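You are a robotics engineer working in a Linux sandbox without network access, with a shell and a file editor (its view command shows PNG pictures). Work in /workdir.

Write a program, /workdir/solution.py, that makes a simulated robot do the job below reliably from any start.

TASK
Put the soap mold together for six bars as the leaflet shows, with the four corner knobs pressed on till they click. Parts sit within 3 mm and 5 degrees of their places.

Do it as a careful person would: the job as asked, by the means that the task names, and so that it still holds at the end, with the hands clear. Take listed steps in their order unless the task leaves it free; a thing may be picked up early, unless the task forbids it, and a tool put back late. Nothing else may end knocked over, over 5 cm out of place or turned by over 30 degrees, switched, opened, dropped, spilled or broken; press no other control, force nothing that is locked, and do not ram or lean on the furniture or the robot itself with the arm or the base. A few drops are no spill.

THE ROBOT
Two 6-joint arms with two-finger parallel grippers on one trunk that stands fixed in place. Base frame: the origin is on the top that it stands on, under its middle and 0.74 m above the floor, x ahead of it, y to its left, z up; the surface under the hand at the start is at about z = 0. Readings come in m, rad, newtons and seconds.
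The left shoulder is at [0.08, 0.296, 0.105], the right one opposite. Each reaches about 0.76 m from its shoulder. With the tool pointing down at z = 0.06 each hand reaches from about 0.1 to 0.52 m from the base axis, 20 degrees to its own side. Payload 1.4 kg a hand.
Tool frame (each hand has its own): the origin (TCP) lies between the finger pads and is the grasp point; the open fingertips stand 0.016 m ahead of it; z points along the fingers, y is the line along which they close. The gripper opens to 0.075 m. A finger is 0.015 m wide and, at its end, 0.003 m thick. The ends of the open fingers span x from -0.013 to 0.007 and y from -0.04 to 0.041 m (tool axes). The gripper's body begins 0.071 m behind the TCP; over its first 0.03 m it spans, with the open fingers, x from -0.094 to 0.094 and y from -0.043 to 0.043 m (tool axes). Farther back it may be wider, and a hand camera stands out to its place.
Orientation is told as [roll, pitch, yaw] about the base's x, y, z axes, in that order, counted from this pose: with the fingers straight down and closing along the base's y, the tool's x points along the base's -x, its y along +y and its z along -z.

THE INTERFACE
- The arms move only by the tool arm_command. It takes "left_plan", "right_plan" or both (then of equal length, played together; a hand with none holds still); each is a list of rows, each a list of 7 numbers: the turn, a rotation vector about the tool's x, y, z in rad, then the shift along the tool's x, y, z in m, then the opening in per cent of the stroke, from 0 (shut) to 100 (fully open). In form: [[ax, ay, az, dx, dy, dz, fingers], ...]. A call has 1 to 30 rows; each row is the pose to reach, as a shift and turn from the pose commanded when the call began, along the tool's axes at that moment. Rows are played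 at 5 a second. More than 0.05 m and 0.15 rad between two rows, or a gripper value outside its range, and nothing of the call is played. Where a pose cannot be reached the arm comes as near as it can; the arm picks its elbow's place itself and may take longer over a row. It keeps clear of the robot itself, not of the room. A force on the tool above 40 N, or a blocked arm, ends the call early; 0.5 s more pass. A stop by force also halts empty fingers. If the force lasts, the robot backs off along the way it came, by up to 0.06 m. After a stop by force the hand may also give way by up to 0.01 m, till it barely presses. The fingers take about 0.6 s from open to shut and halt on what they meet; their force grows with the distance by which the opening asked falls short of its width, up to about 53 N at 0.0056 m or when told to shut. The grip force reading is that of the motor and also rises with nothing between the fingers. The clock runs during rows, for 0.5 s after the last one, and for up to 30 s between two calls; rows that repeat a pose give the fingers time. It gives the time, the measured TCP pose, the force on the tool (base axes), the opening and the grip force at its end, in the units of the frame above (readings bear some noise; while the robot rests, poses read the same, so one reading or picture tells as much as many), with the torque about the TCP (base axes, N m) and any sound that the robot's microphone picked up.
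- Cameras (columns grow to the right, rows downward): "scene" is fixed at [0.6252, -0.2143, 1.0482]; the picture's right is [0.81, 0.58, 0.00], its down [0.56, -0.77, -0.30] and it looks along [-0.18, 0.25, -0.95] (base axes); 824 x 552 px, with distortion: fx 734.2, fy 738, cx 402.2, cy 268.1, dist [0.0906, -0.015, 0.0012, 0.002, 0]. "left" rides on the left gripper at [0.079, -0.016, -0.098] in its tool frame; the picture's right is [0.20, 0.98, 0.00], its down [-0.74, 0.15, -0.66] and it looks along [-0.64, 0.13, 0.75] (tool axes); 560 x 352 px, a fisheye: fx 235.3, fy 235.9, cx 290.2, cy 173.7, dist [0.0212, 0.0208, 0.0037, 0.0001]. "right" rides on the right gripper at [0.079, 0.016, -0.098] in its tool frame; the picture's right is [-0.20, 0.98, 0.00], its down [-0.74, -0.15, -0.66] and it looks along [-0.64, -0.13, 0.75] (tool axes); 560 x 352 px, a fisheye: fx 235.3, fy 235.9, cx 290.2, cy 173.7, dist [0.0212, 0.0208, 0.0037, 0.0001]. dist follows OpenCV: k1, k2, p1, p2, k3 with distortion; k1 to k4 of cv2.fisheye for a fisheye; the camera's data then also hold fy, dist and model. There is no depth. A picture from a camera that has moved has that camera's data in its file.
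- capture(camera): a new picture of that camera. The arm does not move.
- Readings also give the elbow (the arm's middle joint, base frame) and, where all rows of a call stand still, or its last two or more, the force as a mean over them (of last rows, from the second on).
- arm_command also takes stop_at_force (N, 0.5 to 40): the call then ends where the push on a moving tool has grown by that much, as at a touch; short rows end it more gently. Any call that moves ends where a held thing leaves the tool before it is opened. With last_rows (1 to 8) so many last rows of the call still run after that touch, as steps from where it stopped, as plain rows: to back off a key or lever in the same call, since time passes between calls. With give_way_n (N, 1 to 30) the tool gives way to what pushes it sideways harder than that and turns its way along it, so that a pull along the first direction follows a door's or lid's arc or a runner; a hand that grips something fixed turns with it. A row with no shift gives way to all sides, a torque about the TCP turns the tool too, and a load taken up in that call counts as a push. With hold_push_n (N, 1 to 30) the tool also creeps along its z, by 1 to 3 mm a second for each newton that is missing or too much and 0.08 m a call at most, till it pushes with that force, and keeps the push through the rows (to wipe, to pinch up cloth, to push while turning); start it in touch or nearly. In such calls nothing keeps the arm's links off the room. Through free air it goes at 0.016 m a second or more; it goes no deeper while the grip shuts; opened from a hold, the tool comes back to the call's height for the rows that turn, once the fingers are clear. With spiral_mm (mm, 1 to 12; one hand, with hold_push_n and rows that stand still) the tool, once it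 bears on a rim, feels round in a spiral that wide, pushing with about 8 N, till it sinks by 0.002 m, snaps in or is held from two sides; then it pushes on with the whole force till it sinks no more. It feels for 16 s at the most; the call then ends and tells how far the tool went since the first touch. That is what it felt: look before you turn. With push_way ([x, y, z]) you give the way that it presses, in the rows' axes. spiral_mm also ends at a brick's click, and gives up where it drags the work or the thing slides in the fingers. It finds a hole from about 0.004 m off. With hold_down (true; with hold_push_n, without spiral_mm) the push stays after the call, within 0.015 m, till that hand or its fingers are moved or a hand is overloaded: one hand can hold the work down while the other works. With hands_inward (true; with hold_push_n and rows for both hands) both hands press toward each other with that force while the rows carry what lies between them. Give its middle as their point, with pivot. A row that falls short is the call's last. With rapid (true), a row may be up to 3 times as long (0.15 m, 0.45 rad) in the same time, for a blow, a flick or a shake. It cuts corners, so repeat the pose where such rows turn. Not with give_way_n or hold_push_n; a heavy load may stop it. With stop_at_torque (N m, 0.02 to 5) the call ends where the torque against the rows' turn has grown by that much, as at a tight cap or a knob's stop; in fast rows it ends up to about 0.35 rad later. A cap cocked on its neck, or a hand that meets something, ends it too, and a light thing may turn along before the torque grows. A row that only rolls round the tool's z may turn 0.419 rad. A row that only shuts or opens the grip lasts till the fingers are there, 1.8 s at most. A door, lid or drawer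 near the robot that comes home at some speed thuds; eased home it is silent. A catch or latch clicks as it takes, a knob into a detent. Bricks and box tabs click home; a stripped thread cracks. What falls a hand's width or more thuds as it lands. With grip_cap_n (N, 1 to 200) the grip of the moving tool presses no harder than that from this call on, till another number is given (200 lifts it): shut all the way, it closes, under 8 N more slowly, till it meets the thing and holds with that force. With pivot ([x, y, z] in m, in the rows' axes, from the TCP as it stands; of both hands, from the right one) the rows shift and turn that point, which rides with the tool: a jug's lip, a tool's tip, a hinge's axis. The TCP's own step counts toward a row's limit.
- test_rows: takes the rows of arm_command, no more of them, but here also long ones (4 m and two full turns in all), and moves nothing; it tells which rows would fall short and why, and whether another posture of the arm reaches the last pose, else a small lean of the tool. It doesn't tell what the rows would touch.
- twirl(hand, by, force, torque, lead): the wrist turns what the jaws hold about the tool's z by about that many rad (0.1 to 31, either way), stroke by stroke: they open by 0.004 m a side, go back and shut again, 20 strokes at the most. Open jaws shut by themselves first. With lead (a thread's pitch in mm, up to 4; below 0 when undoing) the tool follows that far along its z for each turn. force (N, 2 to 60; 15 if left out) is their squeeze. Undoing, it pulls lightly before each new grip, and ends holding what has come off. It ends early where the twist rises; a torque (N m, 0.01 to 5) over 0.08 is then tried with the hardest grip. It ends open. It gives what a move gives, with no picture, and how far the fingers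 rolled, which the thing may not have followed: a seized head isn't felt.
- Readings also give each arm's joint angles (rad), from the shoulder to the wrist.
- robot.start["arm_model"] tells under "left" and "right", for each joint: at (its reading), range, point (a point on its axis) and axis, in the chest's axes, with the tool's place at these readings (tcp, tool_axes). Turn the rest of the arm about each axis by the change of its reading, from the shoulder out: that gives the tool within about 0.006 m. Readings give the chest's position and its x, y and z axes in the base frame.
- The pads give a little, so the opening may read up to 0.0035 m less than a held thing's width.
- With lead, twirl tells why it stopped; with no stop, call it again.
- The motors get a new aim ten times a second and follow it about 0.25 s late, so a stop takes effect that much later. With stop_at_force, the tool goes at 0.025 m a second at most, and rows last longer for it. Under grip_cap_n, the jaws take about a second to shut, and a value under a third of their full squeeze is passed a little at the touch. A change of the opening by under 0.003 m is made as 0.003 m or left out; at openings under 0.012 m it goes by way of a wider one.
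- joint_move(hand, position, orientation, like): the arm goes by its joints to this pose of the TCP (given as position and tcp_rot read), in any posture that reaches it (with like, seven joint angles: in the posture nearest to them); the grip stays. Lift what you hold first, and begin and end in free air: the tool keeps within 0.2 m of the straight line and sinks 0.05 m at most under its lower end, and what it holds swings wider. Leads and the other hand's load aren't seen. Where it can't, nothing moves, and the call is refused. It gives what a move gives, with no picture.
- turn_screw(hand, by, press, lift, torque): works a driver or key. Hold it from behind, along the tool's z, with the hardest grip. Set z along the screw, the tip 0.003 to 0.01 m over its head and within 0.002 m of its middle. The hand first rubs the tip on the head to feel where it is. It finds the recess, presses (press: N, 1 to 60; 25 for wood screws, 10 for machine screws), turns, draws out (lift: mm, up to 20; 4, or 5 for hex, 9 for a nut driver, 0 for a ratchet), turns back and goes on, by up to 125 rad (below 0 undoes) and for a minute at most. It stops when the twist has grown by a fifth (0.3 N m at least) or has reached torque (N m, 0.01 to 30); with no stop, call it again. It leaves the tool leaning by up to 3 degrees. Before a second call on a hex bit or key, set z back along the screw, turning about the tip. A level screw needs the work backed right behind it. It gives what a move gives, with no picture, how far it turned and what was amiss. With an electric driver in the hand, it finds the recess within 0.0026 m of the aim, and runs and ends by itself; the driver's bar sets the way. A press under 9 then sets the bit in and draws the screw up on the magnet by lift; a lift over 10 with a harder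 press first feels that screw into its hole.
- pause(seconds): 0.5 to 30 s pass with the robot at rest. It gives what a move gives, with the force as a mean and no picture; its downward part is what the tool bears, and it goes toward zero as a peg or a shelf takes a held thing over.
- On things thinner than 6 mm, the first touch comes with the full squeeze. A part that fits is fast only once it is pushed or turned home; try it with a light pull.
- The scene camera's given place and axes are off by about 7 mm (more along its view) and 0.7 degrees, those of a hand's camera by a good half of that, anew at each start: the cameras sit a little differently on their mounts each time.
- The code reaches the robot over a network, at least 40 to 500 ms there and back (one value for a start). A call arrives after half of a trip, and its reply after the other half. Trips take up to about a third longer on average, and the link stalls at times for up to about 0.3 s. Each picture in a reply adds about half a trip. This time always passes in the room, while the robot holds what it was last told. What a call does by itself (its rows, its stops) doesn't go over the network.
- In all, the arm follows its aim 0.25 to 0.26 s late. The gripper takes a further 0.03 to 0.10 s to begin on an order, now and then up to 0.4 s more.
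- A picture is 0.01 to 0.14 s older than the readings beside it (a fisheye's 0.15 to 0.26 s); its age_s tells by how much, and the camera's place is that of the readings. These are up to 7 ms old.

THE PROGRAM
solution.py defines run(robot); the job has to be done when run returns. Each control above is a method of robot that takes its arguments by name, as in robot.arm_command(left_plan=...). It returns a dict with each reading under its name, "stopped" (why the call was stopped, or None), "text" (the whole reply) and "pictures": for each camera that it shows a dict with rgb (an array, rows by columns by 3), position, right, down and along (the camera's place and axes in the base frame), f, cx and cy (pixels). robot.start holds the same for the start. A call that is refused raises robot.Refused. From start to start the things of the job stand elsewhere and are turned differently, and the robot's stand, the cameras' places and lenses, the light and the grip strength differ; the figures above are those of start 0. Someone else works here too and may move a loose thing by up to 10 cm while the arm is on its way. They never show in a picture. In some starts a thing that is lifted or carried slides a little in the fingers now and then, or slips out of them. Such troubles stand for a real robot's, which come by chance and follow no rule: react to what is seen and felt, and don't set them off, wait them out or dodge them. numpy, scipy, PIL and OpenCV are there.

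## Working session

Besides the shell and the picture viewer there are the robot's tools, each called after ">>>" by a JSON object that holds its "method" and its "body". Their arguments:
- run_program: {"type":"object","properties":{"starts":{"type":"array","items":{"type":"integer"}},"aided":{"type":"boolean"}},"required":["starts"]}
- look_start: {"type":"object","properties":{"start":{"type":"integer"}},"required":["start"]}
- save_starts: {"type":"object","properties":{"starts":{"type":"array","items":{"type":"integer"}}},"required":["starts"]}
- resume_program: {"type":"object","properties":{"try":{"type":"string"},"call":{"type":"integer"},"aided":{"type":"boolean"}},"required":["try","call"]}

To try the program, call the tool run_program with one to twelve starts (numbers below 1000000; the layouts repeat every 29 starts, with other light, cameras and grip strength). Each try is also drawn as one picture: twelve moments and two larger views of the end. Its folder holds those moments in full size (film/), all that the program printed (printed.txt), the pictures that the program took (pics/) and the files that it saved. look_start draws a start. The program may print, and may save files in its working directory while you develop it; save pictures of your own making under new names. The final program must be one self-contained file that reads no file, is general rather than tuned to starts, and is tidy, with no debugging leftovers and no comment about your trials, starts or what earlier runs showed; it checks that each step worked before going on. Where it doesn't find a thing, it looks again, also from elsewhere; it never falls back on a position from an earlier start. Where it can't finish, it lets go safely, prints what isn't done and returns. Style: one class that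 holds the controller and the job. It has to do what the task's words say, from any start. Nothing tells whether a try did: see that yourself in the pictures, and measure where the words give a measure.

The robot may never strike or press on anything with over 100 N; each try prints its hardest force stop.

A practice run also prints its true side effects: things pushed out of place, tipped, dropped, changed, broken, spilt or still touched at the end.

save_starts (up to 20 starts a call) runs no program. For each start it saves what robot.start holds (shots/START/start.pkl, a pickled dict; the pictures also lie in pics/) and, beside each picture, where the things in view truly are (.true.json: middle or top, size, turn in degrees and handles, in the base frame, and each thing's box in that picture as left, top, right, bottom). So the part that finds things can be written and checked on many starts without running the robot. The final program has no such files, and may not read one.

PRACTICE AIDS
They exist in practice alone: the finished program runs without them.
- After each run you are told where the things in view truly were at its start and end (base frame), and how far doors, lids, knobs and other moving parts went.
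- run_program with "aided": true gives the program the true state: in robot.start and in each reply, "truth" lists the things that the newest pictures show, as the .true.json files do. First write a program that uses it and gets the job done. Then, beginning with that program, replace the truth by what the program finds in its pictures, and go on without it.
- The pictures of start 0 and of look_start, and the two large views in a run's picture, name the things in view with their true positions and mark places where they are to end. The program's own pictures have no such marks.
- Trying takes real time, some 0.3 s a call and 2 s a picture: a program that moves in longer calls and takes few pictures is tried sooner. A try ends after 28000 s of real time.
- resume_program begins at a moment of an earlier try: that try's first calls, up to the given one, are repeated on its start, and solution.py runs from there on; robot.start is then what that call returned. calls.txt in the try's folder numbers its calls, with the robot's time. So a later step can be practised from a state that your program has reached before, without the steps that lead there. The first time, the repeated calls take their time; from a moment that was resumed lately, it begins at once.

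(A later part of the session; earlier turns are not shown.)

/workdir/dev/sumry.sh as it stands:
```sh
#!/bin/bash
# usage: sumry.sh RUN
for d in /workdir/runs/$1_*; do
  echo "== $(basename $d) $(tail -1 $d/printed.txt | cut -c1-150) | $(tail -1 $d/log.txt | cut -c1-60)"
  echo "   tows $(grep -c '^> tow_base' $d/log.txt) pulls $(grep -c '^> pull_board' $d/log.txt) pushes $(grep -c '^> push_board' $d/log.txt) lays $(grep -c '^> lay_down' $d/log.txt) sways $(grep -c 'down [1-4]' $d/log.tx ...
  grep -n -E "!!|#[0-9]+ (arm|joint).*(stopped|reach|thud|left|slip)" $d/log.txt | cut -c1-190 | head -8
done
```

>>> {"method": "run_program", "body": {"starts": [366,370,337,122,292,379,399,402,386,391,394,405]}}

```text
start 366: the program ran to its end; ended at 1599 s after 646 calls; force stops 0; side effects: none; picture: runs/034_start366/film.png
truly, at the start (base frame, m): soap mold base middle [0.505, 0.035, 0.042], turned -111.0 degrees; long mold wall middle [0.786, 0.028, 0.035], turned -2.0 degrees; short mold wall middle [0.153, 0.138, 0.035], turned 90.0 degrees; cross divider middle [0.257, 0.138, 0.045], turned 90.0 degrees; long mold wall middle [0.788, 0.098, 0.035], turned -2.0 degrees; short mold wall middle [0.205, 0.138, 0.035], turned 90.0 degrees; cross divider middle [0.309, 0.138, 0.045], turned 90.0 degrees; long divider middle [0.79, 0.168, 0.035], turned -2.0 degrees; corner knob middle [0.101, 0.082, 0.015], turned 26.0 degrees; corner knob middle [0.202, 0.058, 0.019], turned -100.0 degrees; corner knob middle [0.171, 0.221, 0.015], turned -104.0 degrees; corner knob middle [0.257, 0.037, 0.019], turned -171.0 degrees; soap mold leaflet middle [0.584, 0.343, 0.133], turned 1.0 degrees; parts board middle [0.225, 0.093, 0.012], turned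 0.0 degrees; parts board middle [0.788, 0.093, 0.012], turned -2.0 degrees
truly, at the end (base frame, m): soap mold base middle [0.408, -0.173, 0.042], turned -63.0 degrees; long mold wall middle [0.459, -0.147, 0.047], turned -63.0 degrees; short mold wall middle [0.367, -0.092, 0.047], turned 27.0 degrees; cross divider middle [0.395, -0.147, 0.057], turned 27.0 degrees; long mold wall middle [0.359, -0.198, 0.047], turned -63.0 degrees; short mold wall middle [0.449, -0.253, 0.047], turned 27.0 degrees; cross divider middle [0.422, -0.199, 0.057], turned 27.0 degrees; long divider middle [0.409, -0.172, 0.047], turned -63.0 degrees; corner knob middle [0.418, -0.067, 0.081], turned -73.0 degrees; corner knob middle [0.499, -0.228, 0.081], turned -180.0 degrees; corner knob middle [0.399, -0.278, 0.081], turned -32.0 degrees; corner knob middle [0.318, -0.118, 0.081], turned 164.0 degrees; parts board middle [0.216, 0.09, 0.012], turned -4.0 degrees; soap mold leaflet middle [0.584, 0.343, 0.133], turned 1.0 degrees
The mold is put together.

start 370: the program ran to its end; ended at 782 s after 384 calls; force stops 0; side effects: none; picture: runs/034_start370/film.png
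truly, at the start (base frame, m): soap mold base middle [0.331, 0.217, 0.042], turned 20.0 degrees; long mold wall middle [0.335, -0.107, 0.035], turned -90.0 degrees; short mold wall middle [0.438, 0.547, 0.035], turned 0.0 degrees; cross divider middle [0.438, 0.443, 0.045], turned 0.0 degrees; long mold wall middle [0.405, -0.107, 0.035], turned -90.0 degrees; short mold wall middle [0.438, 0.495, 0.035], turned 0.0 degrees; cross divider middle [0.438, 0.391, 0.045], turned 0.0 degrees; long divider middle [0.475, -0.106, 0.035], turned -90.0 degrees; corner knob middle [0.379, 0.585, 0.019], turned -70.0 degrees; corner knob middle [0.295, 0.614, 0.014], turned 176.0 degrees; corner knob middle [0.352, 0.506, 0.019], turned 71.0 degrees; corner knob middle [0.31, 0.367, 0.019], turned -13.0 degrees; teal washcloth middle [0.355, -0.28, 0.023], its own corners [[0.35, -0.289, 0.003], [0.463, -0.302, 0.005], [0.404, -0.333, 0.036], [0.226, -0.307, 0.003]], 26% lying open; parts board middle [0.4, -0.107, 0.012], turned -90.0 degrees; parts board middle [0.393, 0.475, 0.012], turned -90.0 degrees
truly, at the end (base frame, m): soap mold base middle [0.331, 0.217, 0.042], turned 20.0 degrees; long mold wall middle [0.35, 0.164, 0.047], turned 20.0 degrees; short mold wall middle [0.247, 0.187, 0.047], turned -70.0 degrees; cross divider middle [0.304, 0.207, 0.057], turned -70.0 degrees; long mold wall middle [0.313, 0.27, 0.047], turned 20.0 degrees; short mold wall middle [0.416, 0.247, 0.047], turned -70.0 degrees; cross divider middle [0.36, 0.227, 0.057], turned -71.0 degrees; long divider middle [0.332, 0.217, 0.047], turned 19.0 degrees; corner knob middle [0.265, 0.134, 0.081], turned -160.0 degrees; corner knob middle [0.227, 0.24, 0.081], turned 107.0 degrees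; corner knob middle [0.435, 0.195, 0.081], turned 27.0 degrees; corner knob middle [0.397, 0.3, 0.081], turned -29.0 degrees; teal washcloth middle [0.355, -0.28, 0.023], its own corners [[0.35, -0.289, 0.003], [0.463, -0.302, 0.005], [0.404, -0.333, 0.036], [0.226, -0.307, 0.003]], 26% lying open; parts board middle [0.399, -0.107, 0.012], turned -90.0 degrees; parts board middle [0.393, 0.474, 0.012], turned -90.0 degrees
The mold is put together.

start 337: the program ran to its end; ended at 991 s after 468 calls; force stops 0; side effects: none; picture: runs/034_start337/film.png
truly, at the start (base frame, m): soap mold base middle [0.505, 0.035, 0.042], turned -111.0 degrees; long mold wall middle [0.786, 0.028, 0.035], turned -2.0 degrees; short mold wall middle [0.153, 0.138, 0.035], turned 90.0 degrees; cross divider middle [0.257, 0.138, 0.045], turned 90.0 degrees; long mold wall middle [0.788, 0.098, 0.035], turned -2.0 degrees; short mold wall middle [0.205, 0.138, 0.035], turned 90.0 degrees; cross divider middle [0.309, 0.138, 0.045], turned 90.0 degrees; long divider middle [0.79, 0.168, 0.035], turned -2.0 degrees; corner knob middle [0.101, 0.082, 0.015], turned 26.0 degrees; corner knob middle [0.202, 0.058, 0.019], turned -100.0 degrees; corner knob middle [0.171, 0.221, 0.015], turned -104.0 degrees; corner knob middle [0.257, 0.037, 0.019], turned -171.0 degrees; soap mold leaflet middle [0.584, 0.343, 0.133], turned 1.0 degrees; parts board middle [0.225, 0.093, 0.012], turned 0.0 degrees; parts board middle [0.788, 0.093, 0.012], turned -2.0 degrees
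truly, at the end (base frame, m): soap mold base middle [0.428, -0.169, 0.042], turned -51.0 degrees; long mold wall middle [0.385, -0.204, 0.047], turned -51.0 degrees; short mold wall middle [0.372, -0.099, 0.047], turned 39.0 degrees; cross divider middle [0.411, -0.146, 0.057], turned 39.0 degrees; long mold wall middle [0.472, -0.134, 0.047], turned -51.0 degrees; short mold wall middle [0.486, -0.239, 0.047], turned 39.0 degrees; cross divider middle [0.447, -0.192, 0.057], turned 39.0 degrees; long divider middle [0.429, -0.169, 0.047], turned -51.0 degrees; corner knob middle [0.328, -0.134, 0.081], turned 45.0 degrees; corner knob middle [0.415, -0.064, 0.081], turned -136.0 degrees; corner knob middle [0.529, -0.203, 0.081], turned 107.0 degrees; corner knob middle [0.442, -0.274, 0.081], turned 141.0 degrees; parts board middle [0.214, 0.088, 0.012], turned -5.0 degrees; soap mold leaflet middle [0.584, 0.343, 0.133], turned 1.0 degrees
The mold is put together.

start 122: the program ran to its end; ended at 1382 s after 553 calls; force stops 0; side effects: none; picture: runs/034_start122/film.png
truly, at the start (base frame, m): soap mold base middle [0.517, 0.041, 0.042], turned 123.0 degrees; long mold wall middle [0.781, 0.024, 0.035], turned -5.0 degrees; short mold wall middle [0.154, 0.134, 0.035], turned 93.0 degrees; cross divider middle [0.258, 0.141, 0.045], turned 93.0 degrees; long mold wall middle [0.787, 0.094, 0.035], turned -5.0 degrees; short mold wall middle [0.206, 0.138, 0.035], turned 93.0 degrees; cross divider middle [0.31, 0.144, 0.045], turned 93.0 degrees; long divider middle [0.793, 0.164, 0.035], turned -5.0 degrees; corner knob middle [0.195, 0.046, 0.019], turned -15.0 degrees; corner knob middle [0.109, 0.034, 0.015],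 turned 91.0 degrees; corner knob middle [0.265, 0.031, 0.019], turned 3.0 degrees; corner knob middle [0.359, 0.214, 0.014], turned -83.0 degrees; soap mold leaflet middle [0.456, 0.348, 0.133], turned -1.0 degrees; parts board middle [0.229, 0.094, 0.012], turned 3.0 degrees
truly, at the end (base frame, m): soap mold base middle [0.467, -0.178, 0.042], turned 123.0 degrees; long mold wall middle [0.514, -0.146, 0.047], turned -57.0 degrees; short mold wall middle [0.417, -0.102, 0.047], turned 33.0 degrees; cross divider middle [0.451, -0.153, 0.057], turned 33.0 degrees; long mold wall middle [0.42, -0.208, 0.047], turned -57.0 degrees; short mold wall middle [0.516, -0.253, 0.047], turned 33.0 degrees; cross divider middle [0.484, -0.201, 0.057], turned 33.0 degrees; long divider middle [0.467, -0.177, 0.047], turned -57.0 degrees; corner knob middle [0.47, -0.284, 0.081], turned -86.0 degrees; corner knob middle [0.465, -0.072, 0.081], turned 25.0 degrees; corner knob middle [0.371, -0.133, 0.081], turned -25.0 degrees; corner knob middle [0.563, -0.223, 0.081], turned 152.0 degrees; soap mold leaflet middle [0.456, 0.348, 0.133], turned -1.0 degrees; parts board middle [0.229, 0.094, 0.012], turned 3.0 degrees
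The mold is put together.

start 292: the program ran to its end; ended at 790 s after 402 calls; force stops 0; side effects: none; picture: runs/034_start292/film.png
truly, at the start (base frame, m): soap mold base middle [0.32, 0.205, 0.042], turned -1.0 degrees; long mold wall middle [0.338, -0.102, 0.035], turned -91.0 degrees; short mold wall middle [0.438, 0.547, 0.035], turned 0.0 degrees; cross divider middle [0.438, 0.443, 0.045], turned 0.0 degrees; long mold wall middle [0.408, -0.103, 0.035], turned -91.0 degrees; short mold wall middle [0.438, 0.495, 0.035], turned 0.0 degrees; cross divider middle [0.438, 0.391, 0.045], turned 0.0 degrees; long divider middle [0.478, -0.105, 0.035], turned -91.0 degrees; corner knob middle [0.31, 0.58, 0.019], turned -180.0 degrees; corner knob middle [0.328, 0.495, 0.019], turned -90.0 degrees; corner knob middle [0.308, 0.372, 0.019], turned 5.0 degrees; corner knob middle [0.353, 0.352, 0.015], turned 112.0 degrees; teal washcloth middle [0.355, -0.28, 0.023], its own corners [[0.35, -0.289, 0.003], [0.463, -0.302, 0.005], [0.404, -0.333, 0.036], [0.226, -0.307, 0.003]], 26% lying open; parts board middle [0.403, -0.103, 0.012], turned -91.0 degrees; parts board middle [0.393, 0.475, 0.012], turned -90.0 degrees
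truly, at the end (base frame, m): soap mold base middle [0.306, 0.18, 0.042], turned 13.0 degrees; long mold wall middle [0.318, 0.125, 0.047], turned 13.0 degrees; short mold wall middle [0.218, 0.16, 0.047], turned -77.0 degrees; cross divider middle [0.335, 0.186, 0.057], turned -77.0 degrees; long mold wall middle [0.293, 0.234, 0.047], turned 13.0 degrees; short mold wall middle [0.394, 0.2, 0.047], turned -77.0 degrees; cross divider middle [0.278, 0.174, 0.057], turned -77.0 degrees; long divider middle [0.306, 0.18, 0.047], turned 13.0 degrees; corner knob middle [0.406, 0.145, 0.081], turned 104.0 degrees; corner knob middle [0.23, 0.106, 0.081], turned -179.0 degrees; corner knob middle [0.381, 0.254, 0.081], turned -20.0 degrees; corner knob middle [0.206, 0.215, 0.081], turned -175.0 degrees; teal washcloth middle [0.355, -0.28, 0.023], its own corners [[0.35, -0.289, 0.003], [0.463, -0.302, 0.005], [0.404, -0.333, 0.036], [0.226, -0.307, 0.003]], 26% lying open; parts board middle [0.393, 0.475, 0.012], turned -90.0 degrees; parts board middle [0.402, -0.103, 0.012], turned -91.0 degrees
The mold is put together.

start 379: the program ran to its end; ended at 961 s after 428 calls; force stops 0; side effects: none; picture: runs/034_start379/film.png
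truly, at the start (base frame, m): soap mold base middle [0.32, 0.205, 0.042], turned -1.0 degrees; long mold wall middle [0.338, -0.102, 0.035], turned -91.0 degrees; short mold wall middle [0.438, 0.547, 0.035], turned 0.0 degrees; cross divider middle [0.438, 0.443, 0.045], turned 0.0 degrees; long mold wall middle [0.408, -0.103, 0.035], turned -91.0 degrees; short mold wall middle [0.438, 0.495, 0.035], turned 0.0 degrees; cross divider middle [0.438, 0.391, 0.045], turned 0.0 degrees; long divider middle [0.478, -0.105, 0.035], turned -91.0 degrees; corner knob middle [0.31, 0.58, 0.019], turned -180.0 degrees; corner knob middle [0.328, 0.495, 0.019], turned -90.0 degrees; corner knob middle [0.308, 0.372, 0.019], turned 5.0 degrees; corner knob middle [0.353, 0.352, 0.015], turned 112.0 degrees; teal washcloth middle [0.355, -0.28, 0.023], its own corners [[0.35, -0.289, 0.003], [0.463, -0.302, 0.005], [0.404, -0.333, 0.036], [0.226, -0.307, 0.003]], 26% lying open; parts board middle [0.403, -0.103, 0.012], turned -91.0 degrees; parts board middle [0.393, 0.475, 0.012], turned -90.0 degrees
truly, at the end (base frame, m): soap mold base middle [0.306, 0.179, 0.042], turned 12.0 degrees; long mold wall middle [0.294, 0.234, 0.047], turned 12.0 degrees; short mold wall middle [0.218, 0.159, 0.047], turned -78.0 degrees; cross divider middle [0.334, 0.186, 0.057], turned -77.0 degrees; long mold wall middle [0.318, 0.124, 0.047], turned 12.0 degrees; short mold wall middle [0.395, 0.198, 0.047], turned -78.0 degrees; cross divider middle [0.278, 0.173, 0.057], turned -78.0 degrees; long divider middle [0.306, 0.179, 0.047], turned -167.0 degrees; corner knob middle [0.382, 0.252, 0.081], turned 122.0 degrees; corner knob middle [0.406, 0.143, 0.081], turned -148.0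 degrees; corner knob middle [0.23, 0.105, 0.081], turned -54.0 degrees; corner knob middle [0.206, 0.214, 0.081], turned -128.0 degrees; teal washcloth middle [0.355, -0.28, 0.023], its own corners [[0.35, -0.289, 0.003], [0.463, -0.302, 0.005], [0.404, -0.333, 0.036], [0.226, -0.307, 0.003]], 26% lying open; parts board middle [0.393, 0.475, 0.012], turned -90.0 degrees; parts board middle [0.403, -0.103, 0.012], turned -91.0 degrees
The mold is put together.

start 399: the program ran to its end; ended at 836 s after 440 calls; force stops 0; side effects: none; picture: runs/034_start399/film.png
truly, at the start (base frame, m): soap mold base middle [0.331, 0.217, 0.042], turned 20.0 degrees; long mold wall middle [0.335, -0.107, 0.035], turned -90.0 degrees; short mold wall middle [0.438, 0.547, 0.035], turned 0.0 degrees; cross divider middle [0.438, 0.443, 0.045], turned 0.0 degrees; long mold wall middle [0.405, -0.107, 0.035], turned -90.0 degrees; short mold wall middle [0.438, 0.495, 0.035], turned 0.0 degrees; cross divider middle [0.438, 0.391, 0.045], turned 0.0 degrees; long divider middle [0.475, -0.106, 0.035], turned -90.0 degrees; corner knob middle [0.379, 0.585, 0.019], turned -70.0 degrees; corner knob middle [0.295, 0.614, 0.014], turned 176.0 degrees; corner knob middle [0.352, 0.506, 0.019], turned 71.0 degrees; corner knob middle [0.31, 0.367, 0.019], turned -13.0 degrees; teal washcloth middle [0.355, -0.28, 0.023], its own corners [[0.35, -0.289, 0.003], [0.463, -0.302, 0.005], [0.404, -0.333, 0.036], [0.226, -0.307, 0.003]], 26% lying open; parts board middle [0.4, -0.107, 0.012], turned -90.0 degrees; parts board middle [0.393, 0.475, 0.012], turned -90.0 degrees
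truly, at the end (base frame, m): soap mold base middle [0.331, 0.217, 0.042], turned 20.0 degrees; long mold wall middle [0.349, 0.164, 0.047], turned -160.0 degrees; short mold wall middle [0.246, 0.187, 0.047], turned -70.0 degrees; cross divider middle [0.303, 0.208, 0.057], turned -70.0 degrees; long mold wall middle [0.312, 0.27, 0.047], turned 19.0 degrees; short mold wall middle [0.416, 0.247, 0.047], turned -70.0 degrees; cross divider middle [0.358, 0.227, 0.057], turned -71.0 degrees; long divider middle [0.33, 0.217, 0.047], turned 20.0 degrees; corner knob middle [0.265, 0.134, 0.081], turned -148.0 degrees; corner knob middle [0.435, 0.195, 0.081], turned 68.0 degrees; corner knob middle [0.227, 0.24, 0.081], turned 51.0 degrees; corner knob middle [0.397, 0.3, 0.081], turned -31.0 degrees; teal washcloth middle [0.355, -0.28, 0.023], its own corners [[0.35, -0.289, 0.003], [0.463, -0.302, 0.005], [0.404, -0.333, 0.036], [0.226, -0.307, 0.003]], 26% lying open; parts board middle [0.399, -0.107, 0.012], turned -90.0 degrees; parts board middle [0.393, 0.475, 0.012], turned -90.0 degrees
The mold is put together.

start 402: the program ran to its end; ended at 1046 s after 521 calls; force stops 0; side effects: none; picture: runs/034_start402/film.png
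truly, at the start (base frame, m): soap mold base middle [0.423, 0.22, 0.042], turned -92.0 degrees; long mold wall middle [0.332, -0.087, 0.035], turned -87.0 degrees; short mold wall middle [0.438, 0.547, 0.035], turned 0.0 degrees; cross divider middle [0.438, 0.443, 0.045], turned 0.0 degrees; long mold wall middle [0.402, -0.084, 0.035], turned -87.0 degrees; short mold wall middle [0.438, 0.495, 0.035], turned 0.0 degrees; cross divider middle [0.438, 0.391, 0.045], turned 0.0 degrees; long divider middle [0.472, -0.081, 0.035], turned -87.0 degrees; corner knob middle [0.437, 0.598, 0.015], turned -63.0 degrees; corner knob middle [0.337, 0.535, 0.019], turned -29.0 degrees; corner knob middle [0.328, 0.443, 0.019], turned -90.0 degrees; corner knob middle [0.328, 0.391, 0.019], turned -90.0 degrees; teal washcloth middle [0.355, -0.28, 0.023], its own corners [[0.35, -0.289, 0.003], [0.463, -0.302, 0.005], [0.404, -0.333, 0.036], [0.226, -0.307, 0.003]], 26% lying open; parts board middle [0.397, -0.084, 0.012], turned -87.0 degrees; parts board middle [0.393, 0.475, 0.012], turned -90.0 degrees
truly, at the end (base frame, m): soap mold base middle [0.38, 0.193, 0.042], turned -72.0 degrees; long mold wall middle [0.326, 0.176, 0.047], turned -72.0 degrees; short mold wall middle [0.353, 0.28, 0.047], turned 18.0 degrees; cross divider middle [0.371, 0.221, 0.057], turned 18.0 degrees; long mold wall middle [0.433, 0.211, 0.047], turned -72.0 degrees; short mold wall middle [0.406, 0.107, 0.047], turned 17.0 degrees; cross divider middle [0.388, 0.166, 0.057], turned 18.0 degrees; long divider middle [0.379, 0.193, 0.047], turned -73.0 degrees; corner knob middle [0.406, 0.296, 0.081], turned -119.0 degrees; corner knob middle [0.299, 0.262, 0.081], turned -74.0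 degrees; corner knob middle [0.354, 0.091, 0.081], turned -161.0 degrees; corner knob middle [0.46, 0.125, 0.081], turned -140.0 degrees; teal washcloth middle [0.355, -0.28, 0.023], its own corners [[0.35, -0.289, 0.003], [0.463, -0.302, 0.005], [0.404, -0.333, 0.036], [0.226, -0.307, 0.003]], 26% lying open; parts board middle [0.393, 0.473, 0.012], turned -90.0 degrees; parts board middle [0.396, -0.084, 0.012], turned -87.0 degrees
The mold is put together.

start 386: the program ran to its end; ended at 1151 s after 533 calls; force stops 0; side effects: none; picture: runs/034_start386/film.png
truly, at the start (base frame, m): soap mold base middle [0.494, 0.001, 0.042], turned -112.0 degrees; long mold wall middle [0.766, 0.041, 0.035], turned 0.0 degrees; short mold wall middle [0.153, 0.138, 0.035], turned 90.0 degrees; cross divider middle [0.257, 0.138, 0.045], turned 90.0 degrees; long mold wall middle [0.766, 0.111, 0.035], turned 0.0 degrees; short mold wall middle [0.205, 0.138, 0.035], turned 90.0 degrees; cross divider middle [0.309, 0.138, 0.045], turned 90.0 degrees; long divider middle [0.765, 0.181, 0.035], turned 0.0 degrees; corner knob middle [0.126, -0.007, 0.019], turned -67.0 degrees; corner knob middle [0.093, 0.047, 0.014], turned 84.0 degrees; corner knob middle [0.113, 0.143, 0.019], turned -32.0 degrees; corner knob middle [0.349, 0.154, 0.015], turned -1.0 degrees; soap mold leaflet middle [0.492, 0.344, 0.133], turned 1.0 degrees; parts board middle [0.225, 0.093, 0.012], turned 0.0 degrees
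truly, at the end (base frame, m): soap mold base middle [0.436, -0.164, 0.042], turned -59.0 degrees; long mold wall middle [0.485, -0.134, 0.047], turned -59.0 degrees; short mold wall middle [0.389, -0.087, 0.047], turned 31.0 degrees; cross divider middle [0.42, -0.139, 0.057], turned 31.0 degrees; long mold wall middle [0.388, -0.193, 0.047], turned -59.0 degrees; short mold wall middle [0.483, -0.241, 0.047], turned 31.0 degrees; cross divider middle [0.451, -0.189, 0.057], turned 31.0 degrees; long divider middle [0.436, -0.164, 0.047], turned -58.0 degrees; corner knob middle [0.435, -0.27, 0.081], turned -138.0 degrees; corner knob middle [0.531, -0.212, 0.081], turned 144.0 degrees; corner knob middle [0.342, -0.116, 0.081], turned 27.0 degrees; corner knob middle [0.438, -0.058, 0.081], turned -69.0 degrees; soap mold leaflet middle [0.492, 0.344, 0.133], turned 1.0 degrees; parts board middle [0.223, 0.093, 0.012], turned 0.0 degrees
The mold is put together.

start 391: the program ran to its end; ended at 928 s after 473 calls; force stops 0; side effects: none; picture: runs/034_start391/film.png
truly, at the start (base frame, m): soap mold base middle [0.516, 0.002, 0.042], turned 92.0 degrees; long mold wall middle [0.735, 0.038, 0.035], turned -3.0 degrees; short mold wall middle [0.153, 0.138, 0.035], turned 90.0 degrees; cross divider middle [0.257, 0.138, 0.045], turned 90.0 degrees; long mold wall middle [0.739, 0.108, 0.035], turned -3.0 degrees; short mold wall middle [0.205, 0.138, 0.035], turned 90.0 degrees; cross divider middle [0.309, 0.138, 0.045], turned 90.0 degrees; long divider middle [0.743, 0.177, 0.035], turned -3.0 degrees; corner knob middle [0.142, 0.055, 0.019], turned 89.0 degrees; corner knob middle [0.101, -0.001, 0.015], turned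 -45.0 degrees; corner knob middle [0.208, 0.031, 0.019], turned 1.0 degrees; corner knob middle [0.349, 0.052, 0.015], turned 85.0 degrees; soap mold leaflet middle [0.479, 0.348, 0.133], turned 0.0 degrees; parts board middle [0.225, 0.093, 0.012], turned 0.0 degrees; parts board middle [0.739, 0.103, 0.012], turned -3.0 degrees
truly, at the end (base frame, m): soap mold base middle [0.428, -0.152, 0.042], turned 116.0 degrees; long mold wall middle [0.479, -0.127, 0.047], turned -64.0 degrees; short mold wall middle [0.387, -0.072, 0.047], turned 26.0 degrees; cross divider middle [0.415, -0.127, 0.057], turned 26.0 degrees; long mold wall middle [0.378, -0.178, 0.047], turned -64.0 degrees; short mold wall middle [0.468, -0.234, 0.047], turned 26.0 degrees; cross divider middle [0.441, -0.179, 0.057], turned 27.0 degrees; long divider middle [0.428, -0.153, 0.047], turned -63.0 degrees; corner knob middle [0.338, -0.097, 0.081], turned 53.0 degrees; corner knob middle [0.518, -0.208, 0.081], turned 78.0 degrees; corner knob middle [0.418, -0.258, 0.081], turned -50.0 degrees; corner knob middle [0.438, -0.047, 0.081], turned 32.0 degrees; soap mold leaflet middle [0.479, 0.348, 0.133], turned 0.0 degrees; parts board middle [0.223, 0.093, 0.012], turned 0.0 degrees
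The mold is put together.

start 394: the program ran to its end; ended at 976 s after 454 calls; force stops 0; side effects: none; picture: runs/034_start394/film.png
truly, at the start (base frame, m): soap mold base middle [0.503, 0.065, 0.042], turned 90.0 degrees; long mold wall middle [0.743, 0.039, 0.035], turned -2.0 degrees; short mold wall middle [0.152, 0.113, 0.035], turned 95.0 degrees; cross divider middle [0.255, 0.123, 0.045], turned 95.0 degrees; long mold wall middle [0.745, 0.109, 0.035], turned -2.0 degrees; short mold wall middle [0.203, 0.118, 0.035], turned 95.0 degrees; cross divider middle [0.307, 0.128, 0.045], turned 95.0 degrees; long divider middle [0.748, 0.179, 0.035], turned -2.0 degrees; corner knob middle [0.1, 0.117, 0.015], turned 163.0 degrees; corner knob middle [0.128, 0.003, 0.019], turned -27.0 degrees; corner knob middle [0.321, 0.02, 0.019], turned -88.0 degrees; corner knob middle [0.361, 0.12, 0.014], turned 107.0 degrees; soap mold leaflet middle [0.497, 0.347, 0.133], turned 0.0 degrees; parts board middle [0.227, 0.075, 0.012], turned 5.0 degrees; parts board middle [0.745, 0.104, 0.012], turned -2.0 degrees
truly, at the end (base frame, m): soap mold base middle [0.438, -0.169, 0.042], turned 119.0 degrees; long mold wall middle [0.488, -0.143, 0.047], turned -61.0 degrees; short mold wall middle [0.394, -0.09, 0.047], turned 29.0 degrees; cross divider middle [0.424, -0.144, 0.057], turned 29.0 degrees; long mold wall middle [0.388, -0.197, 0.047], turned -61.0 degrees; short mold wall middle [0.481, -0.249, 0.047], turned 29.0 degrees; cross divider middle [0.452, -0.196, 0.057], turned 28.0 degrees; long divider middle [0.439, -0.17, 0.047], turned -61.0 degrees; corner knob middle [0.444, -0.063, 0.081], turned 69.0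 degrees; corner knob middle [0.346, -0.117, 0.081], turned -75.0 degrees; corner knob middle [0.432, -0.275, 0.081], turned -147.0 degrees; corner knob middle [0.53, -0.221, 0.081], turned 79.0 degrees; soap mold leaflet middle [0.497, 0.347, 0.133], turned 0.0 degrees; parts board middle [0.217, 0.07, 0.012], turned 0.0 degrees
The mold is put together.

start 405: the program ran to its end; ended at 940 s after 482 calls; force stops 0; side effects: none; picture: runs/034_start405/film.png
truly, at the start (base frame, m): soap mold base middle [0.515, 0.019, 0.042], turned 105.0 degrees; long mold wall middle [0.789, 0.024, 0.035], turned 12.0 degrees; short mold wall middle [0.16, 0.139, 0.035], turned 89.0 degrees; cross divider middle [0.263, 0.137, 0.045], turned 89.0 degrees; long mold wall middle [0.774, 0.092, 0.035], turned 12.0 degrees; short mold wall middle [0.212, 0.138, 0.035], turned 89.0 degrees; cross divider middle [0.315, 0.136, 0.045], turned 89.0 degrees; long divider middle [0.76, 0.161, 0.035], turned 12.0 degrees; corner knob middle [0.336, -0.008, 0.019], turned 155.0 degrees; corner knob middle [0.209, 0.028, 0.019], turned -1.0 degrees; corner knob middle [0.354, 0.127, 0.015], turned 24.0 degrees; corner knob middle [0.16, 0.222, 0.015], turned -95.0 degrees; soap mold leaflet middle [0.495, 0.343, 0.133], turned 0.0 degrees; parts board middle [0.231, 0.093, 0.012], turned -1.0 degrees; parts board middle [0.776, 0.088, 0.012], turned 12.0 degrees
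truly, at the end (base frame, m): soap mold base middle [0.42, -0.181, 0.042], turned 101.0 degrees; long mold wall middle [0.475, -0.171, 0.047], turned -79.0 degrees; short mold wall middle [0.437, -0.27, 0.047], turned 11.0 degrees; cross divider middle [0.425, -0.21, 0.057], turned 11.0 degrees; long mold wall middle [0.364, -0.193, 0.047], turned -79.0 degrees; short mold wall middle [0.402, -0.092, 0.047], turned 11.0 degrees; cross divider middle [0.415, -0.153, 0.057], turned 11.0 degrees; long divider middle [0.42, -0.182, 0.047], turned -79.0 degrees; corner knob middle [0.347, -0.104, 0.081], turned 157.0 degrees; corner knob middle [0.382, -0.281, 0.081], turned -76.0 degrees; corner knob middle [0.492, -0.259, 0.081], turned -57.0 degrees; corner knob middle [0.457, -0.082, 0.081], turned 108.0 degrees; soap mold leaflet middle [0.495, 0.343, 0.133], turned 0.0 degrees; parts board middle [0.23, 0.093, 0.012], turned -1.0 degrees
The mold is put together.
```

```bash
cd /workdir && dev/sumry.sh 034
```

```text
== 034_start122 The mold is put together. | rss 421 calls 553 clock 1380.7 cpu 135.011208501
   tows 1 pulls 1 pushes 1 lays 2 sways 7 press 16 16 16 20  ends 0.4 0.7 -0.1 -0.2 -0.4 0.6 0.9 0.3 0.2 0.1 0.3 
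381:!! mishap it is not clear which way round the knob 1 lies
403:!! mishap it is not clear which way round the knob 1 lies
== 034_start292 The mold is put together. | rss 375 calls 402 clock 790.2 cpu 92.364367273
   tows 1 pulls 0 pushes 0 lays 1 sways 2 press 20 20 16 16  ends -0.2 0.6 -0.2 0.2 0.2  0.7  0.3 -0.3 -0.1 
== 034_start337 The mold is put together. | rss 418 calls 468 clock 991.1 cpu 111.124348865
   tows 1 pulls 1 pushes 1 lays 2 sways 3 press 16 20 24 16  ends 0.5 0.1 0.3 -0.4 0.4 0.7 0.6 0.7 -0.3 -0.3 -0.1 
== 034_start366 The mold is put together. | rss 404 calls 646 clock 1598.7 cpu 178.638937225
   tows 2 pulls 1 pushes 1 lays 2 sways 6 press 20 20 24 16  ends 0.2 0.5 -0.3 -0.3 -0.8 0.6 0.5  -0.4 -0.1 -0.9 
16:   #18 arm_command stopped in row 29 (left hand): the held thing left the tool; the commanded pose is now the measured one []
17:!! mishap the left arm was stopped: stopped in row 29 (left hand): the held thing left the tool; the commanded pose is now the measured one
386:!! mishap the knob 3 is not where it was expected
517:!! mishap index -1 is out of bounds for axis 0 with size 0
== 034_start370 The mold is put together. | rss 310 calls 384 clock 781.2 cpu 83.408267093
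   tows 0 pulls 0 pushes 0 lays 1 sways 1 press 20 20 16 20  ends 0.3 0.2 -0.4 -0.1 0.3 0.8 1.1 -0.4 -0.4 -0.8 0.2 
== 034_start379 The mold is put together. | rss 370 calls 428 clock 960.0 cpu 95.769012394
   tows 1 pulls 0 pushes 0 lays 1 sways 13 press 20 16 20 12  ends  0.1 -0.2 -0.3 -0.3 0.1 0.5  -0.4 -0.6 -0.4 
== 034_start386 The mold is put together. | rss 419 calls 533 clock 1151.0 cpu 123.843033671
   tows 1 pulls 1 pushes 1 lays 4 sways 10 press 16 24 16 24  ends 0.5 -0.1 -0.4 0.2 -0.3 0.1 0.5 0.5 0.6 0.5 0.3 
== 034_start391 The mold is put together. | rss 372 calls 473 clock 928.0 cpu 123.463719929
   tows 1 pulls 1 pushes 1 lays 2 sways 6 press 20 16 20 20  ends 0.7 0.4 0.3 -0.2 -0.7 0.5 0.4 0.9 0.4   
== 034_start394 The mold is put together. | rss 393 calls 454 clock 975.6 cpu 109.307037347
   tows 1 pulls 1 pushes 1 lays 2 sways 4 press 24 20 20 20  ends -0.2  -0.1 -0.3 0.3 0.5 0.7 0.1 0.1 0.2  
== 034_start399 The mold is put together. | rss 311 calls 440 clock 835.5 cpu 96.945180729
   tows 0 pulls 0 pushes 0 lays 1 sways 9 press 20 16 16 16  ends 0.4 0.6 -0.5  0.1 0.1 0.2 0.3    
== 034_start402 The mold is put together. | rss 312 calls 521 clock 1045.3 cpu 111.206097386
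   tows 1 pulls 0 pushes 0 lays 1 sways 23 press 20 24 20 16  ends -0.5 0.4 -0.3 0.2 -0.6 1.7 1.1 0.3 0.3 0.7 0.5 
== 034_start405 The mold is put together. | rss 411 calls 482 clock 940.0 cpu 120.463039741
   tows 2 pulls 1 pushes 1 lays 2 sways 11 press 16 12 24 16  ends 0.6 0.2 -0.3 -0.2 -0.5 0.4 0.4  0.5 -0.2 0.2 
```

```bash
cd /workdir/runs && sed -n 1,40p 034_start366/log.txt | cut -c1-200; echo ...; sed -n 372,400p 034_start366/log.txt | cut -c1-200; echo ...; sed -n 490,560p 034_start366/log.txt | cut -c1-200; echo =====; sed -n 362,430p 034_start122/log.txt | cut -c1-200 | grep -v "scene:"
```

```text
  #3 t=6 left camera: left_fingers=0.96/162
  #6 t=12 right camera: right_fingers=0.96/170
  #7 t=12 scene: leaflet=0.81/181
> survey #7 t=12 []
  #9 t=23 scene: base=0.80/463
  #9 t=23 scene: long_board=0.80/234 long_wall_0=0.91/94 long_wall_1=0.91/94 long_divider_2=0.87/104
  #9 t=23 scene: short_board=0.80/279 short_wall_0=0.93/58 short_wall_1=0.88/64 cross_divider_2=0.91/84 cross_divider_3=0.88/85
  #9 t=23 scene: leaflet=0.99/205
   at base [0.503 0.036] 69 | long board [0.787 0.096] -1 | short board [0.222 0.093] 0 knobs 4
> tow_base #9 t=23 ['left', 0.024]
> reach_for #9 t=23 ['left', 'base', 0.05, 0.05]
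  #12 t=43 left camera: base=0.77/463 short_board=0.90/63
  #14 t=45 left camera: base=0.76/496
     reach miss [-0.3 -0.8  1.2]
   tow plan [ 0.288 -0.183] 98 from [0.505 0.035] 69
   #18 arm_command stopped in row 29 (left hand): the held thing left the tool; the commanded pose is now the measured one []
!! mishap the left arm was stopped: stopped in row 29 (left hand): the held thing left the tool; the commanded pose is now the measured one
    ~~~~~~~~~~~^^^^^^^^^^^^^^^^^^^^^^^^^^^^^^^^^^^^^^^^^^^^^^^^^^^^^^^^^^^^^^^^^^^^^^^^^^^^^^^^^^^^^^^^^^^^^^    ~~~~~~~~~^^^^^^^^^^^^^^^^^^^^^^^^^^^^^^^^^^^^^^^^^
> withdraw #20 t=57 ['left']
> withdraw #28 t=68 ['right']
> survey #28 t=68 []
  #32 t=77 scene: base=0.81/492
  #32 t=77 scene: long_board=0.80/233 long_wall_0=0.91/94 long_wall_1=0.91/94 long_divider_2=0.90/103
  #32 t=77 scene: short_board=0.81/278 short_wall_0=0.92/59 short_wall_1=0.91/64 cross_divider_2=0.92/84 cross_divider_3=0.89/85
  #32 t=77 scene: leaflet=0.99/204
   at base [ 0.444 -0.034] 71 | long board [0.789 0.094] -1 | short board [0.224 0.093] -0 knobs 4
> tow_base #32 t=77 ['right', 0.024]
> reach_for #32 t=77 ['right', 'base', 0.05, 0.05]
  #35 t=94 right camera: base=0.77/446 long_board=0.74/179 long_wall_0=0.81/62 long_wall_1=0.82/65 long_divider_2=0.63/72 short_board=0.71/176 cross_divider_2=0.80/93 cross_divider_3=0.86/130
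  #37 t=97 right camera: base=0.74/501
     reach miss [ 0.4  0.4 -0.6]
   tow plan [ 0.425 -0.2  ] 108 from [ 0.444 -0.034] 71
> survey #45 t=116 []
  #48 t=125 scene: base=0.82/565
  #48 t=125 scene: long_board=0.79/233 long_wall_0=0.91/94 long_wall_1=0.91/95 long_divider_2=0.90/103
  #48 t=125 scene: short_board=0.81/290 short_wall_0=0.92/59 short_wall_1=0.89/64 cross_divider_2=0.91/84 cross_divider_3=0.90/83
  #48 t=125 scene: leaflet=0.99/204
   at base [ 0.409 -0.175] 117 | long board [0.789 0.094] -1 | short board [0.216 0.089] -4 knobs 4
> pull_board #48 t=125 ['left']
> reach_for #48 t=125 ['left', 'long divider 2', 0.04, 0.035]
...
   at base [ 0.412 -0.173] 117 | long board [0.795 0.083] -4 | short board [0.22 0.09] -4 knobs 2
> inspect #424 t=950 ['knob 2']
  #427 t=963 right camera: base=0.65/263 long_wall_0=0.72/38 long_divider_2=0.71/38 short_wall_0=0.89/50 long_board=0.72/107 short_board=0.69/418
     rests 0/19:-13 88/25:-13 88/25:-12 88/25:-13 88/25:-11 88/25:-11 88/25:-10
> inspect #427 t=963 ['knob 3']
  #430 t=973 right camera: long_board=0.86/35
     rests 0/8:-3 88/15:-10 88/15:-9 88/15:-9 88/15:-1 88/15:-11 88/15:-12
> inspect #434 t=985 ['knob 3']
  #438 t=1000 right camera: long_board=0.79/175 short_board=0.70/390
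     rests 0/19:-5 88/25:7 88/25:-2 88/25:-5 88/25:-6 88/25:-1 88/25:-3
  #438 t=1000 right camera: knob_3=0.52/115
     black 0.59
   knob plan knob 3 0 None [0.196 0.088 0.025] [ 0.993 -0.11   0.03 ]
  look failed ('knob 3',)
!! mishap the knob 3 is not where it was expected
                           ~~~~~~~~~^^^^^^^^^^^^^^^^^^^^^^^           ~~~~~~~~~~^^^^^^^^^^^^^^^^^^^^^^^^^^^
> withdraw #442 t=1008 ['left']
> withdraw #442 t=1008 ['right']
> survey #448 t=1018 []
  #451 t=1028 scene: base=0.75/401 long_wall_0=0.89/105 long_wall_1=0.96/114 long_divider_2=0.94/130 short_wall_0=0.75/39 short_wall_1=0.87/56 cross_divider_2=0.96/69 cross_divider_3=0.92/74
  #451 t=1028 scene: long_board=0.85/336
  #451 t=1028 scene: short_board=0.80/372
  #451 t=1028 scene: leaflet=0.99/204
   at base [ 0.412 -0.174] 117 | long board [0.795 0.082] -4 | short board [0.22 0.09] -4 knobs 2
> fit_knob #451 t=1028 []
> inspect #451 t=1028 ['knob 3']
  #454 t=1042 right camera: long_board=0.83/82 short_board=0.71/387
     rests 0/19:-5 88/25:4 88/25:-5 88/25:-3 88/25:-4 88/25:-2 88/25:-8
  #454 t=1042 right camera: knob_3=0.48/106
...
  #543 t=1296 scene: base=0.75/384 long_wall_0=0.90/100 long_wall_1=0.96/113 long_divider_2=0.92/131 short_wall_0=0.73/36 short_wall_1=0.88/56 cross_divider_2=0.95/71 cross_divider_3=0.92/74
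  #543 t=1296 scene: long_board=0.85/336
  #543 t=1296 scene: short_board=0.80/393
  #543 t=1296 scene: leaflet=0.99/204
   at base [ 0.412 -0.174] 117 | long board [0.795 0.081] -4 | short board [0.22 0.09] -4 knobs 1
> inspect #543 t=1296 ['knob 3']
> inspect #545 t=1302 ['knob 3']
     rests 0/8:-12 88/15:-9 88/15:-11 88/15:-12 88/15:-2 88/15:-10 88/15:-11
  #548 t=1308 left camera: leaflet=0.48/79
> inspect #551 t=1318 ['knob 3']
  #555 t=1333 right camera: long_board=0.85/34
     rests 0/8:-4 88/15:-12 88/15:-10 88/15:-9 88/15:3 88/15:-13 88/15:-11
  #556 t=1333 left camera: long_board=0.81/172 leaflet=0.88/79
> inspect #560 t=1346 ['knob 3']
  #564 t=1362 right camera: long_board=0.84/79 short_board=0.75/393
     rests 0/18:-4 88/25:8 88/25:0 88/25:-5 88/25:1 88/25:-3 88/25:-1
  #564 t=1362 right camera: knob_3=0.50/117
     black 0.84
  #565 t=1362 left camera: long_board=0.83/172 leaflet=0.92/79
> inspect #565 t=1362 ['knob 3']
  #567 t=1370 right camera: base=0.80/163 long_wall_0=0.78/176 short_wall_1=0.90/37 cross_divider_2=0.91/27 cross_divider_3=0.98/48 long_board=0.81/78
     rests 0/9:4 88/15:5 88/15:8 88/15:4 88/15:2 88/15:-0 88/15:4
  #567 t=1370 right camera: knob_3=0.75/42
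     black 0.99
> inspect #569 t=1376 ['knob 3']
  #573 t=1392 left camera: long_board=0.75/267
     rests 0/8:-3 88/15:-3 88/15:-5 88/15:-3 88/15:-4 88/15:-3 88/15:-6
!! mishap index -1 is out of bounds for axis 0 with size 0
> withdraw #576 t=1392 ['left']
> withdraw #579 t=1399 ['right']
> survey #579 t=1399 []
  #581 t=1405 scene: base=0.75/384 long_wall_0=0.90/100 long_wall_1=0.95/113 long_divider_2=0.92/130 short_wall_0=0.74/36 short_wall_1=0.88/56 cross_divider_2=0.96/69 cross_divider_3=0.92/73
  #581 t=1405 scene: long_board=0.85/336
  #581 t=1405 scene: short_board=0.79/391
  #581 t=1405 scene: leaflet=0.98/205
   at base [ 0.412 -0.174] 117 | long board [0.795 0.081] -4 | short board [0.22 0.09] -4 knobs 1
> fit_knob #581 t=1405 []
> inspect #581 t=1405 ['knob 3']
  #584 t=1419 right camera: long_board=0.78/103 short_board=0.76/468
     rests 0/18:-7 88/25:-1 88/25:-6 88/25:-10 88/25:-7 88/25:-9 88/25:-9
> survey #584 t=1419 []
  #587 t=1433 scene: base=0.75/384 long_wall_0=0.90/100 long_wall_1=0.95/113 long_divider_2=0.92/130 short_wall_0=0.75/36 short_wall_1=0.88/56 cross_divider_2=0.96/69 cross_divider_3=0.92/73
  #587 t=1433 scene: long_board=0.85/336
  #587 t=1433 scene: short_board=0.80/392
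  #587 t=1433 scene: leaflet=0.99/204
   at base [ 0.412 -0.174] 117 | long board [0.795 0.081] -4 | short board [0.22 0.09] -4 knobs 1
> inspect #587 t=1433 ['knob 3']
  #591 t=1451 right camera: short_board=0.75/280
     rests 0/8:-16 88/15:-11 88/15:-14 88/15:-15 88/15:-10 88/15:-13 88/15:-15
> inspect #595 t=1470 ['knob 3']
     rests 0/8:-9 88/15:-8 88/15:-12 88/15:-12 88/15:-2 88/15:-11 88/15:-10
  #598 t=1476 left camera: leaflet=0.50/76
> inspect #600 t=1484 ['knob 3']
  #604 t=1503 right camera: long_board=0.84/55 short_board=0.72/360
     rests 0/18:-1 88/25:0 88/25:-4 88/25:-4 88/25:-7 88/25:-5 88/25:-2
  #605 t=1503 left camera: long_board=0.82/172 leaflet=0.89/78
> inspect #609 t=1520 ['knob 3']
  #610 t=1520 left camera: base=0.76/95 short_wall_0=0.86/36 long_board=0.52/35 short_board=0.77/207 leaflet=0.67/89
> inspect #610 t=1520 ['knob 3']
  #614 t=1536 right camera: base=0.72/191 long_wall_0=0.84/66 long_wall_1=0.74/54 long_divider_2=0.89/142 short_wall_0=0.70/89 cross_divider_2=0.74/142 long_board=0.74/126 short_board=0.72/232
     rests 0/9:0 88/15:0 88/15:0 88/15:0 88/15:0 88/15:0 88/15:0
> inspect #616 t=1543 ['knob 3']
  #617 t=1543 right camera: base=0.65/230 long_wall_0=0.63/39 long_wall_1=0.94/95 long_divider_2=0.66/64 cross_divider_2=0.84/52 long_board=0.79/152 short_board=0.80/347 leaflet=0.92/46
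> inspect #617 t=1543 ['knob 3']
  #619 t=1549 right camera: base=0.64/221 long_wall_0=0.72/27 short_wall_0=0.86/49 cross_divider_2=0.74/32 long_board=0.79/49 short_board=0.74/419
     rests 0/19:30 88/25:1 88/25:10 88/25:9 88/25:2 88/25:3 88/25:5
  #619 t=1549 right camera: knob_3=0.80/133
     black 0.43
     face 1.03 60.555496 [-0.55 -0.43  0.72]
   knob plan knob 3 0.22 right [0.198 0.057 0.019] [0.002 0.002 1.   ]
=====
   end knob 3 [ 0.3 -0.  -0.  -0.2  0.1  0.1]
> survey #421 t=949 []
   at base [ 0.47  -0.175] 124 | long board [0.794 0.086] -9 | short board [0.227 0.095] 4 knobs 1
> fit_knob #424 t=959 []
> inspect #424 t=959 ['knob 1']
  #427 t=974 right camera: long_board=0.85/197 short_board=0.77/252
     rests 0/8:-1 88/15:27 88/15:25 88/15:8 88/15:7 88/15:3 88/15:4 32/15:3
  #427 t=974 right camera: knob_1=0.90/119
     black 0.27
     face 0.61 29.623802 [-0.54 -0.6  -0.59]
   knob plan knob 1 0 None [0.355 0.216 0.015] [0.981 0.179 0.079]
  #431 t=992 left camera: knob_1=0.89/122 long_board=0.80/84 short_board=0.82/190
     face 0.79 38.15942 [-0.84 -0.35 -0.41]
  #435 t=1011 right camera: knob_1=0.94/119 base=0.75/115 short_wall_0=0.92/43 long_board=0.85/54 short_board=0.70/330
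     face 0.36 25.319893 [ 0.47 -0.03  0.88]
!! mishap it is not clear which way round the knob 1 lies
    self.fit_knob()    r = f(self, *a, **k)
> withdraw #437 t=1011 ['left']
> withdraw #437 t=1011 ['right']
> survey #443 t=1021 []
   at base [ 0.47  -0.175] 124 | long board [0.794 0.086] -9 | short board [0.227 0.095] 4 knobs 1
> fit_knob #446 t=1034 []
> inspect #446 t=1034 ['knob 1']
  #449 t=1050 right camera: long_board=0.83/117 short_board=0.69/250
     rests 0/8:4 88/15:25 88/15:23 88/15:7 88/15:5 88/15:5 88/15:4 32/15:3
  #449 t=1050 right camera: knob_1=0.88/114
     black 0.34
     face 0.63 35.72406 [-0.55 -0.73 -0.4 ]
   knob plan knob 1 0 None [0.355 0.216 0.015] [0.981 0.178 0.082]
  #453 t=1069 left camera: knob_1=0.92/121 long_board=0.84/83 short_board=0.82/189
     face 0.82 38.5027 [-0.85 -0.34 -0.41]
  #457 t=1088 right camera: knob_1=0.94/118 base=0.75/114 short_wall_0=0.92/47 cross_divider_2=0.66/33 long_board=0.84/82 short_board=0.67/329
     face 0.4 24.209682 [0.46 0.03 0.89]
!! mishap it is not clear which way round the knob 1 lies
    self.fit_knob()    r = f(self, *a, **k)
> withdraw #459 t=1088 ['left']
> withdraw #459 t=1088 ['right']
> survey #465 t=1098 []
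   at base [ 0.47  -0.175] 124 | long board [0.794 0.086] -9 | short board [0.227 0.095] 4 knobs 1
> fit_knob #468 t=1111 []
> inspect #468 t=1111 ['knob 1']
  #471 t=1125 right camera: base=0.69/34 long_board=0.86/132 short_board=0.72/243
     rests 0/8:2 88/15:27 88/15:25 88/15:2 88/15:5 88/15:1 88/15:1 32/15:6
  #471 t=1125 right camera: knob_1=0.87/123
     black 0.17
     face 0.44 24.493397 [-0.56 -0.22 -0.8 ]
   knob plan knob 1 0 None [0.353 0.216 0.015] [0.982 0.183 0.045]
  #475 t=1145 left camera: knob_1=0.86/117 long_board=0.82/85 short_board=0.74/190
> reach_for #475 t=1145 ['left', 'knob 1', 0.037, 0.05]
  #477 t=1148 left camera: knob_1=0.83/117 long_board=0.82/97 short_board=0.78/189
  #479 t=1150 left camera: knob_1=0.87/135
     reach miss [ 0.8 -0.3  0.7]
> lay_down #484 t=1159 ['left', 'knob 1']
> survey #489 t=1171 []
```

```bash
cd /workdir/runs && grep -h "^     face" 0[23]*/log.txt | tr -d '[]' | awk '{z=$6<0?-$6:$6; printf "%.1f %.2f\n", int(z*10)/10, $2}' | sort -n -k1,1 -k2,2 | awk '{a[$1]=a[$1]" "$2} END{for(k in a) print k":"a[k]}' | sort -n | python3 -c "
import sys,collections
for l in sys.stdin:
    k,v=l.split(':');v=[float(x) for x in v.split()]
    print(k,len(v),'low',[x for x in v if x<0.88],'high n=',len([x for x in v if x>=0.88]),sorted(x for x in v if x>=0.88)[:8])
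"; ls 034_start366 | grep -E '^(o|m)5[0-9][0-9]' | tr '\n' ' '
```

```text
0.4 30 low [0.63, 0.74, 0.79, 0.82] high n= 26 [0.93, 0.94, 0.94, 0.96, 0.96, 0.97, 0.97, 0.97]
0.5 34 low [0.28, 0.53, 0.61, 0.63, 0.65, 0.7, 0.75, 0.8, 0.86] high n= 25 [0.89, 0.89, 0.89, 0.9, 0.91, 0.91, 0.91, 0.92]
0.6 49 low [0.41, 0.62, 0.77, 0.8, 0.81] high n= 44 [0.91, 0.93, 0.94, 0.94, 0.94, 0.95, 0.96, 0.96]
0.7 225 low [0.84, 0.86, 0.86] high n= 222 [0.89, 0.89, 0.89, 0.89, 0.9, 0.92, 0.92, 0.92]
0.8 23 low [0.15, 0.23, 0.24, 0.34, 0.35, 0.36, 0.4, 0.44, 0.87] high n= 14 [0.93, 0.94, 0.95, 0.95, 0.96, 0.98, 0.98, 0.99]
0.9 44 low [0.14, 0.34] high n= 42 [0.89, 0.9, 0.91, 0.92, 0.93, 0.94, 0.95, 0.95]
1.0 2 low [] high n= 2 [0.98, 1.05]
m575_scene.jpg m576_left.jpg o501.jpg o504.jpg o507.jpg o509.jpg o511.jpg o518.jpg o521.jpg o534.jpg o537.jpg o540.jpg o543.jpg o548.jpg o555.jpg o556.jpg o564.jpg o565.jpg o567.jpg o573.jpg o581.jpg o584.jpg o587.jpg o591.jpg o598.jpg 
```

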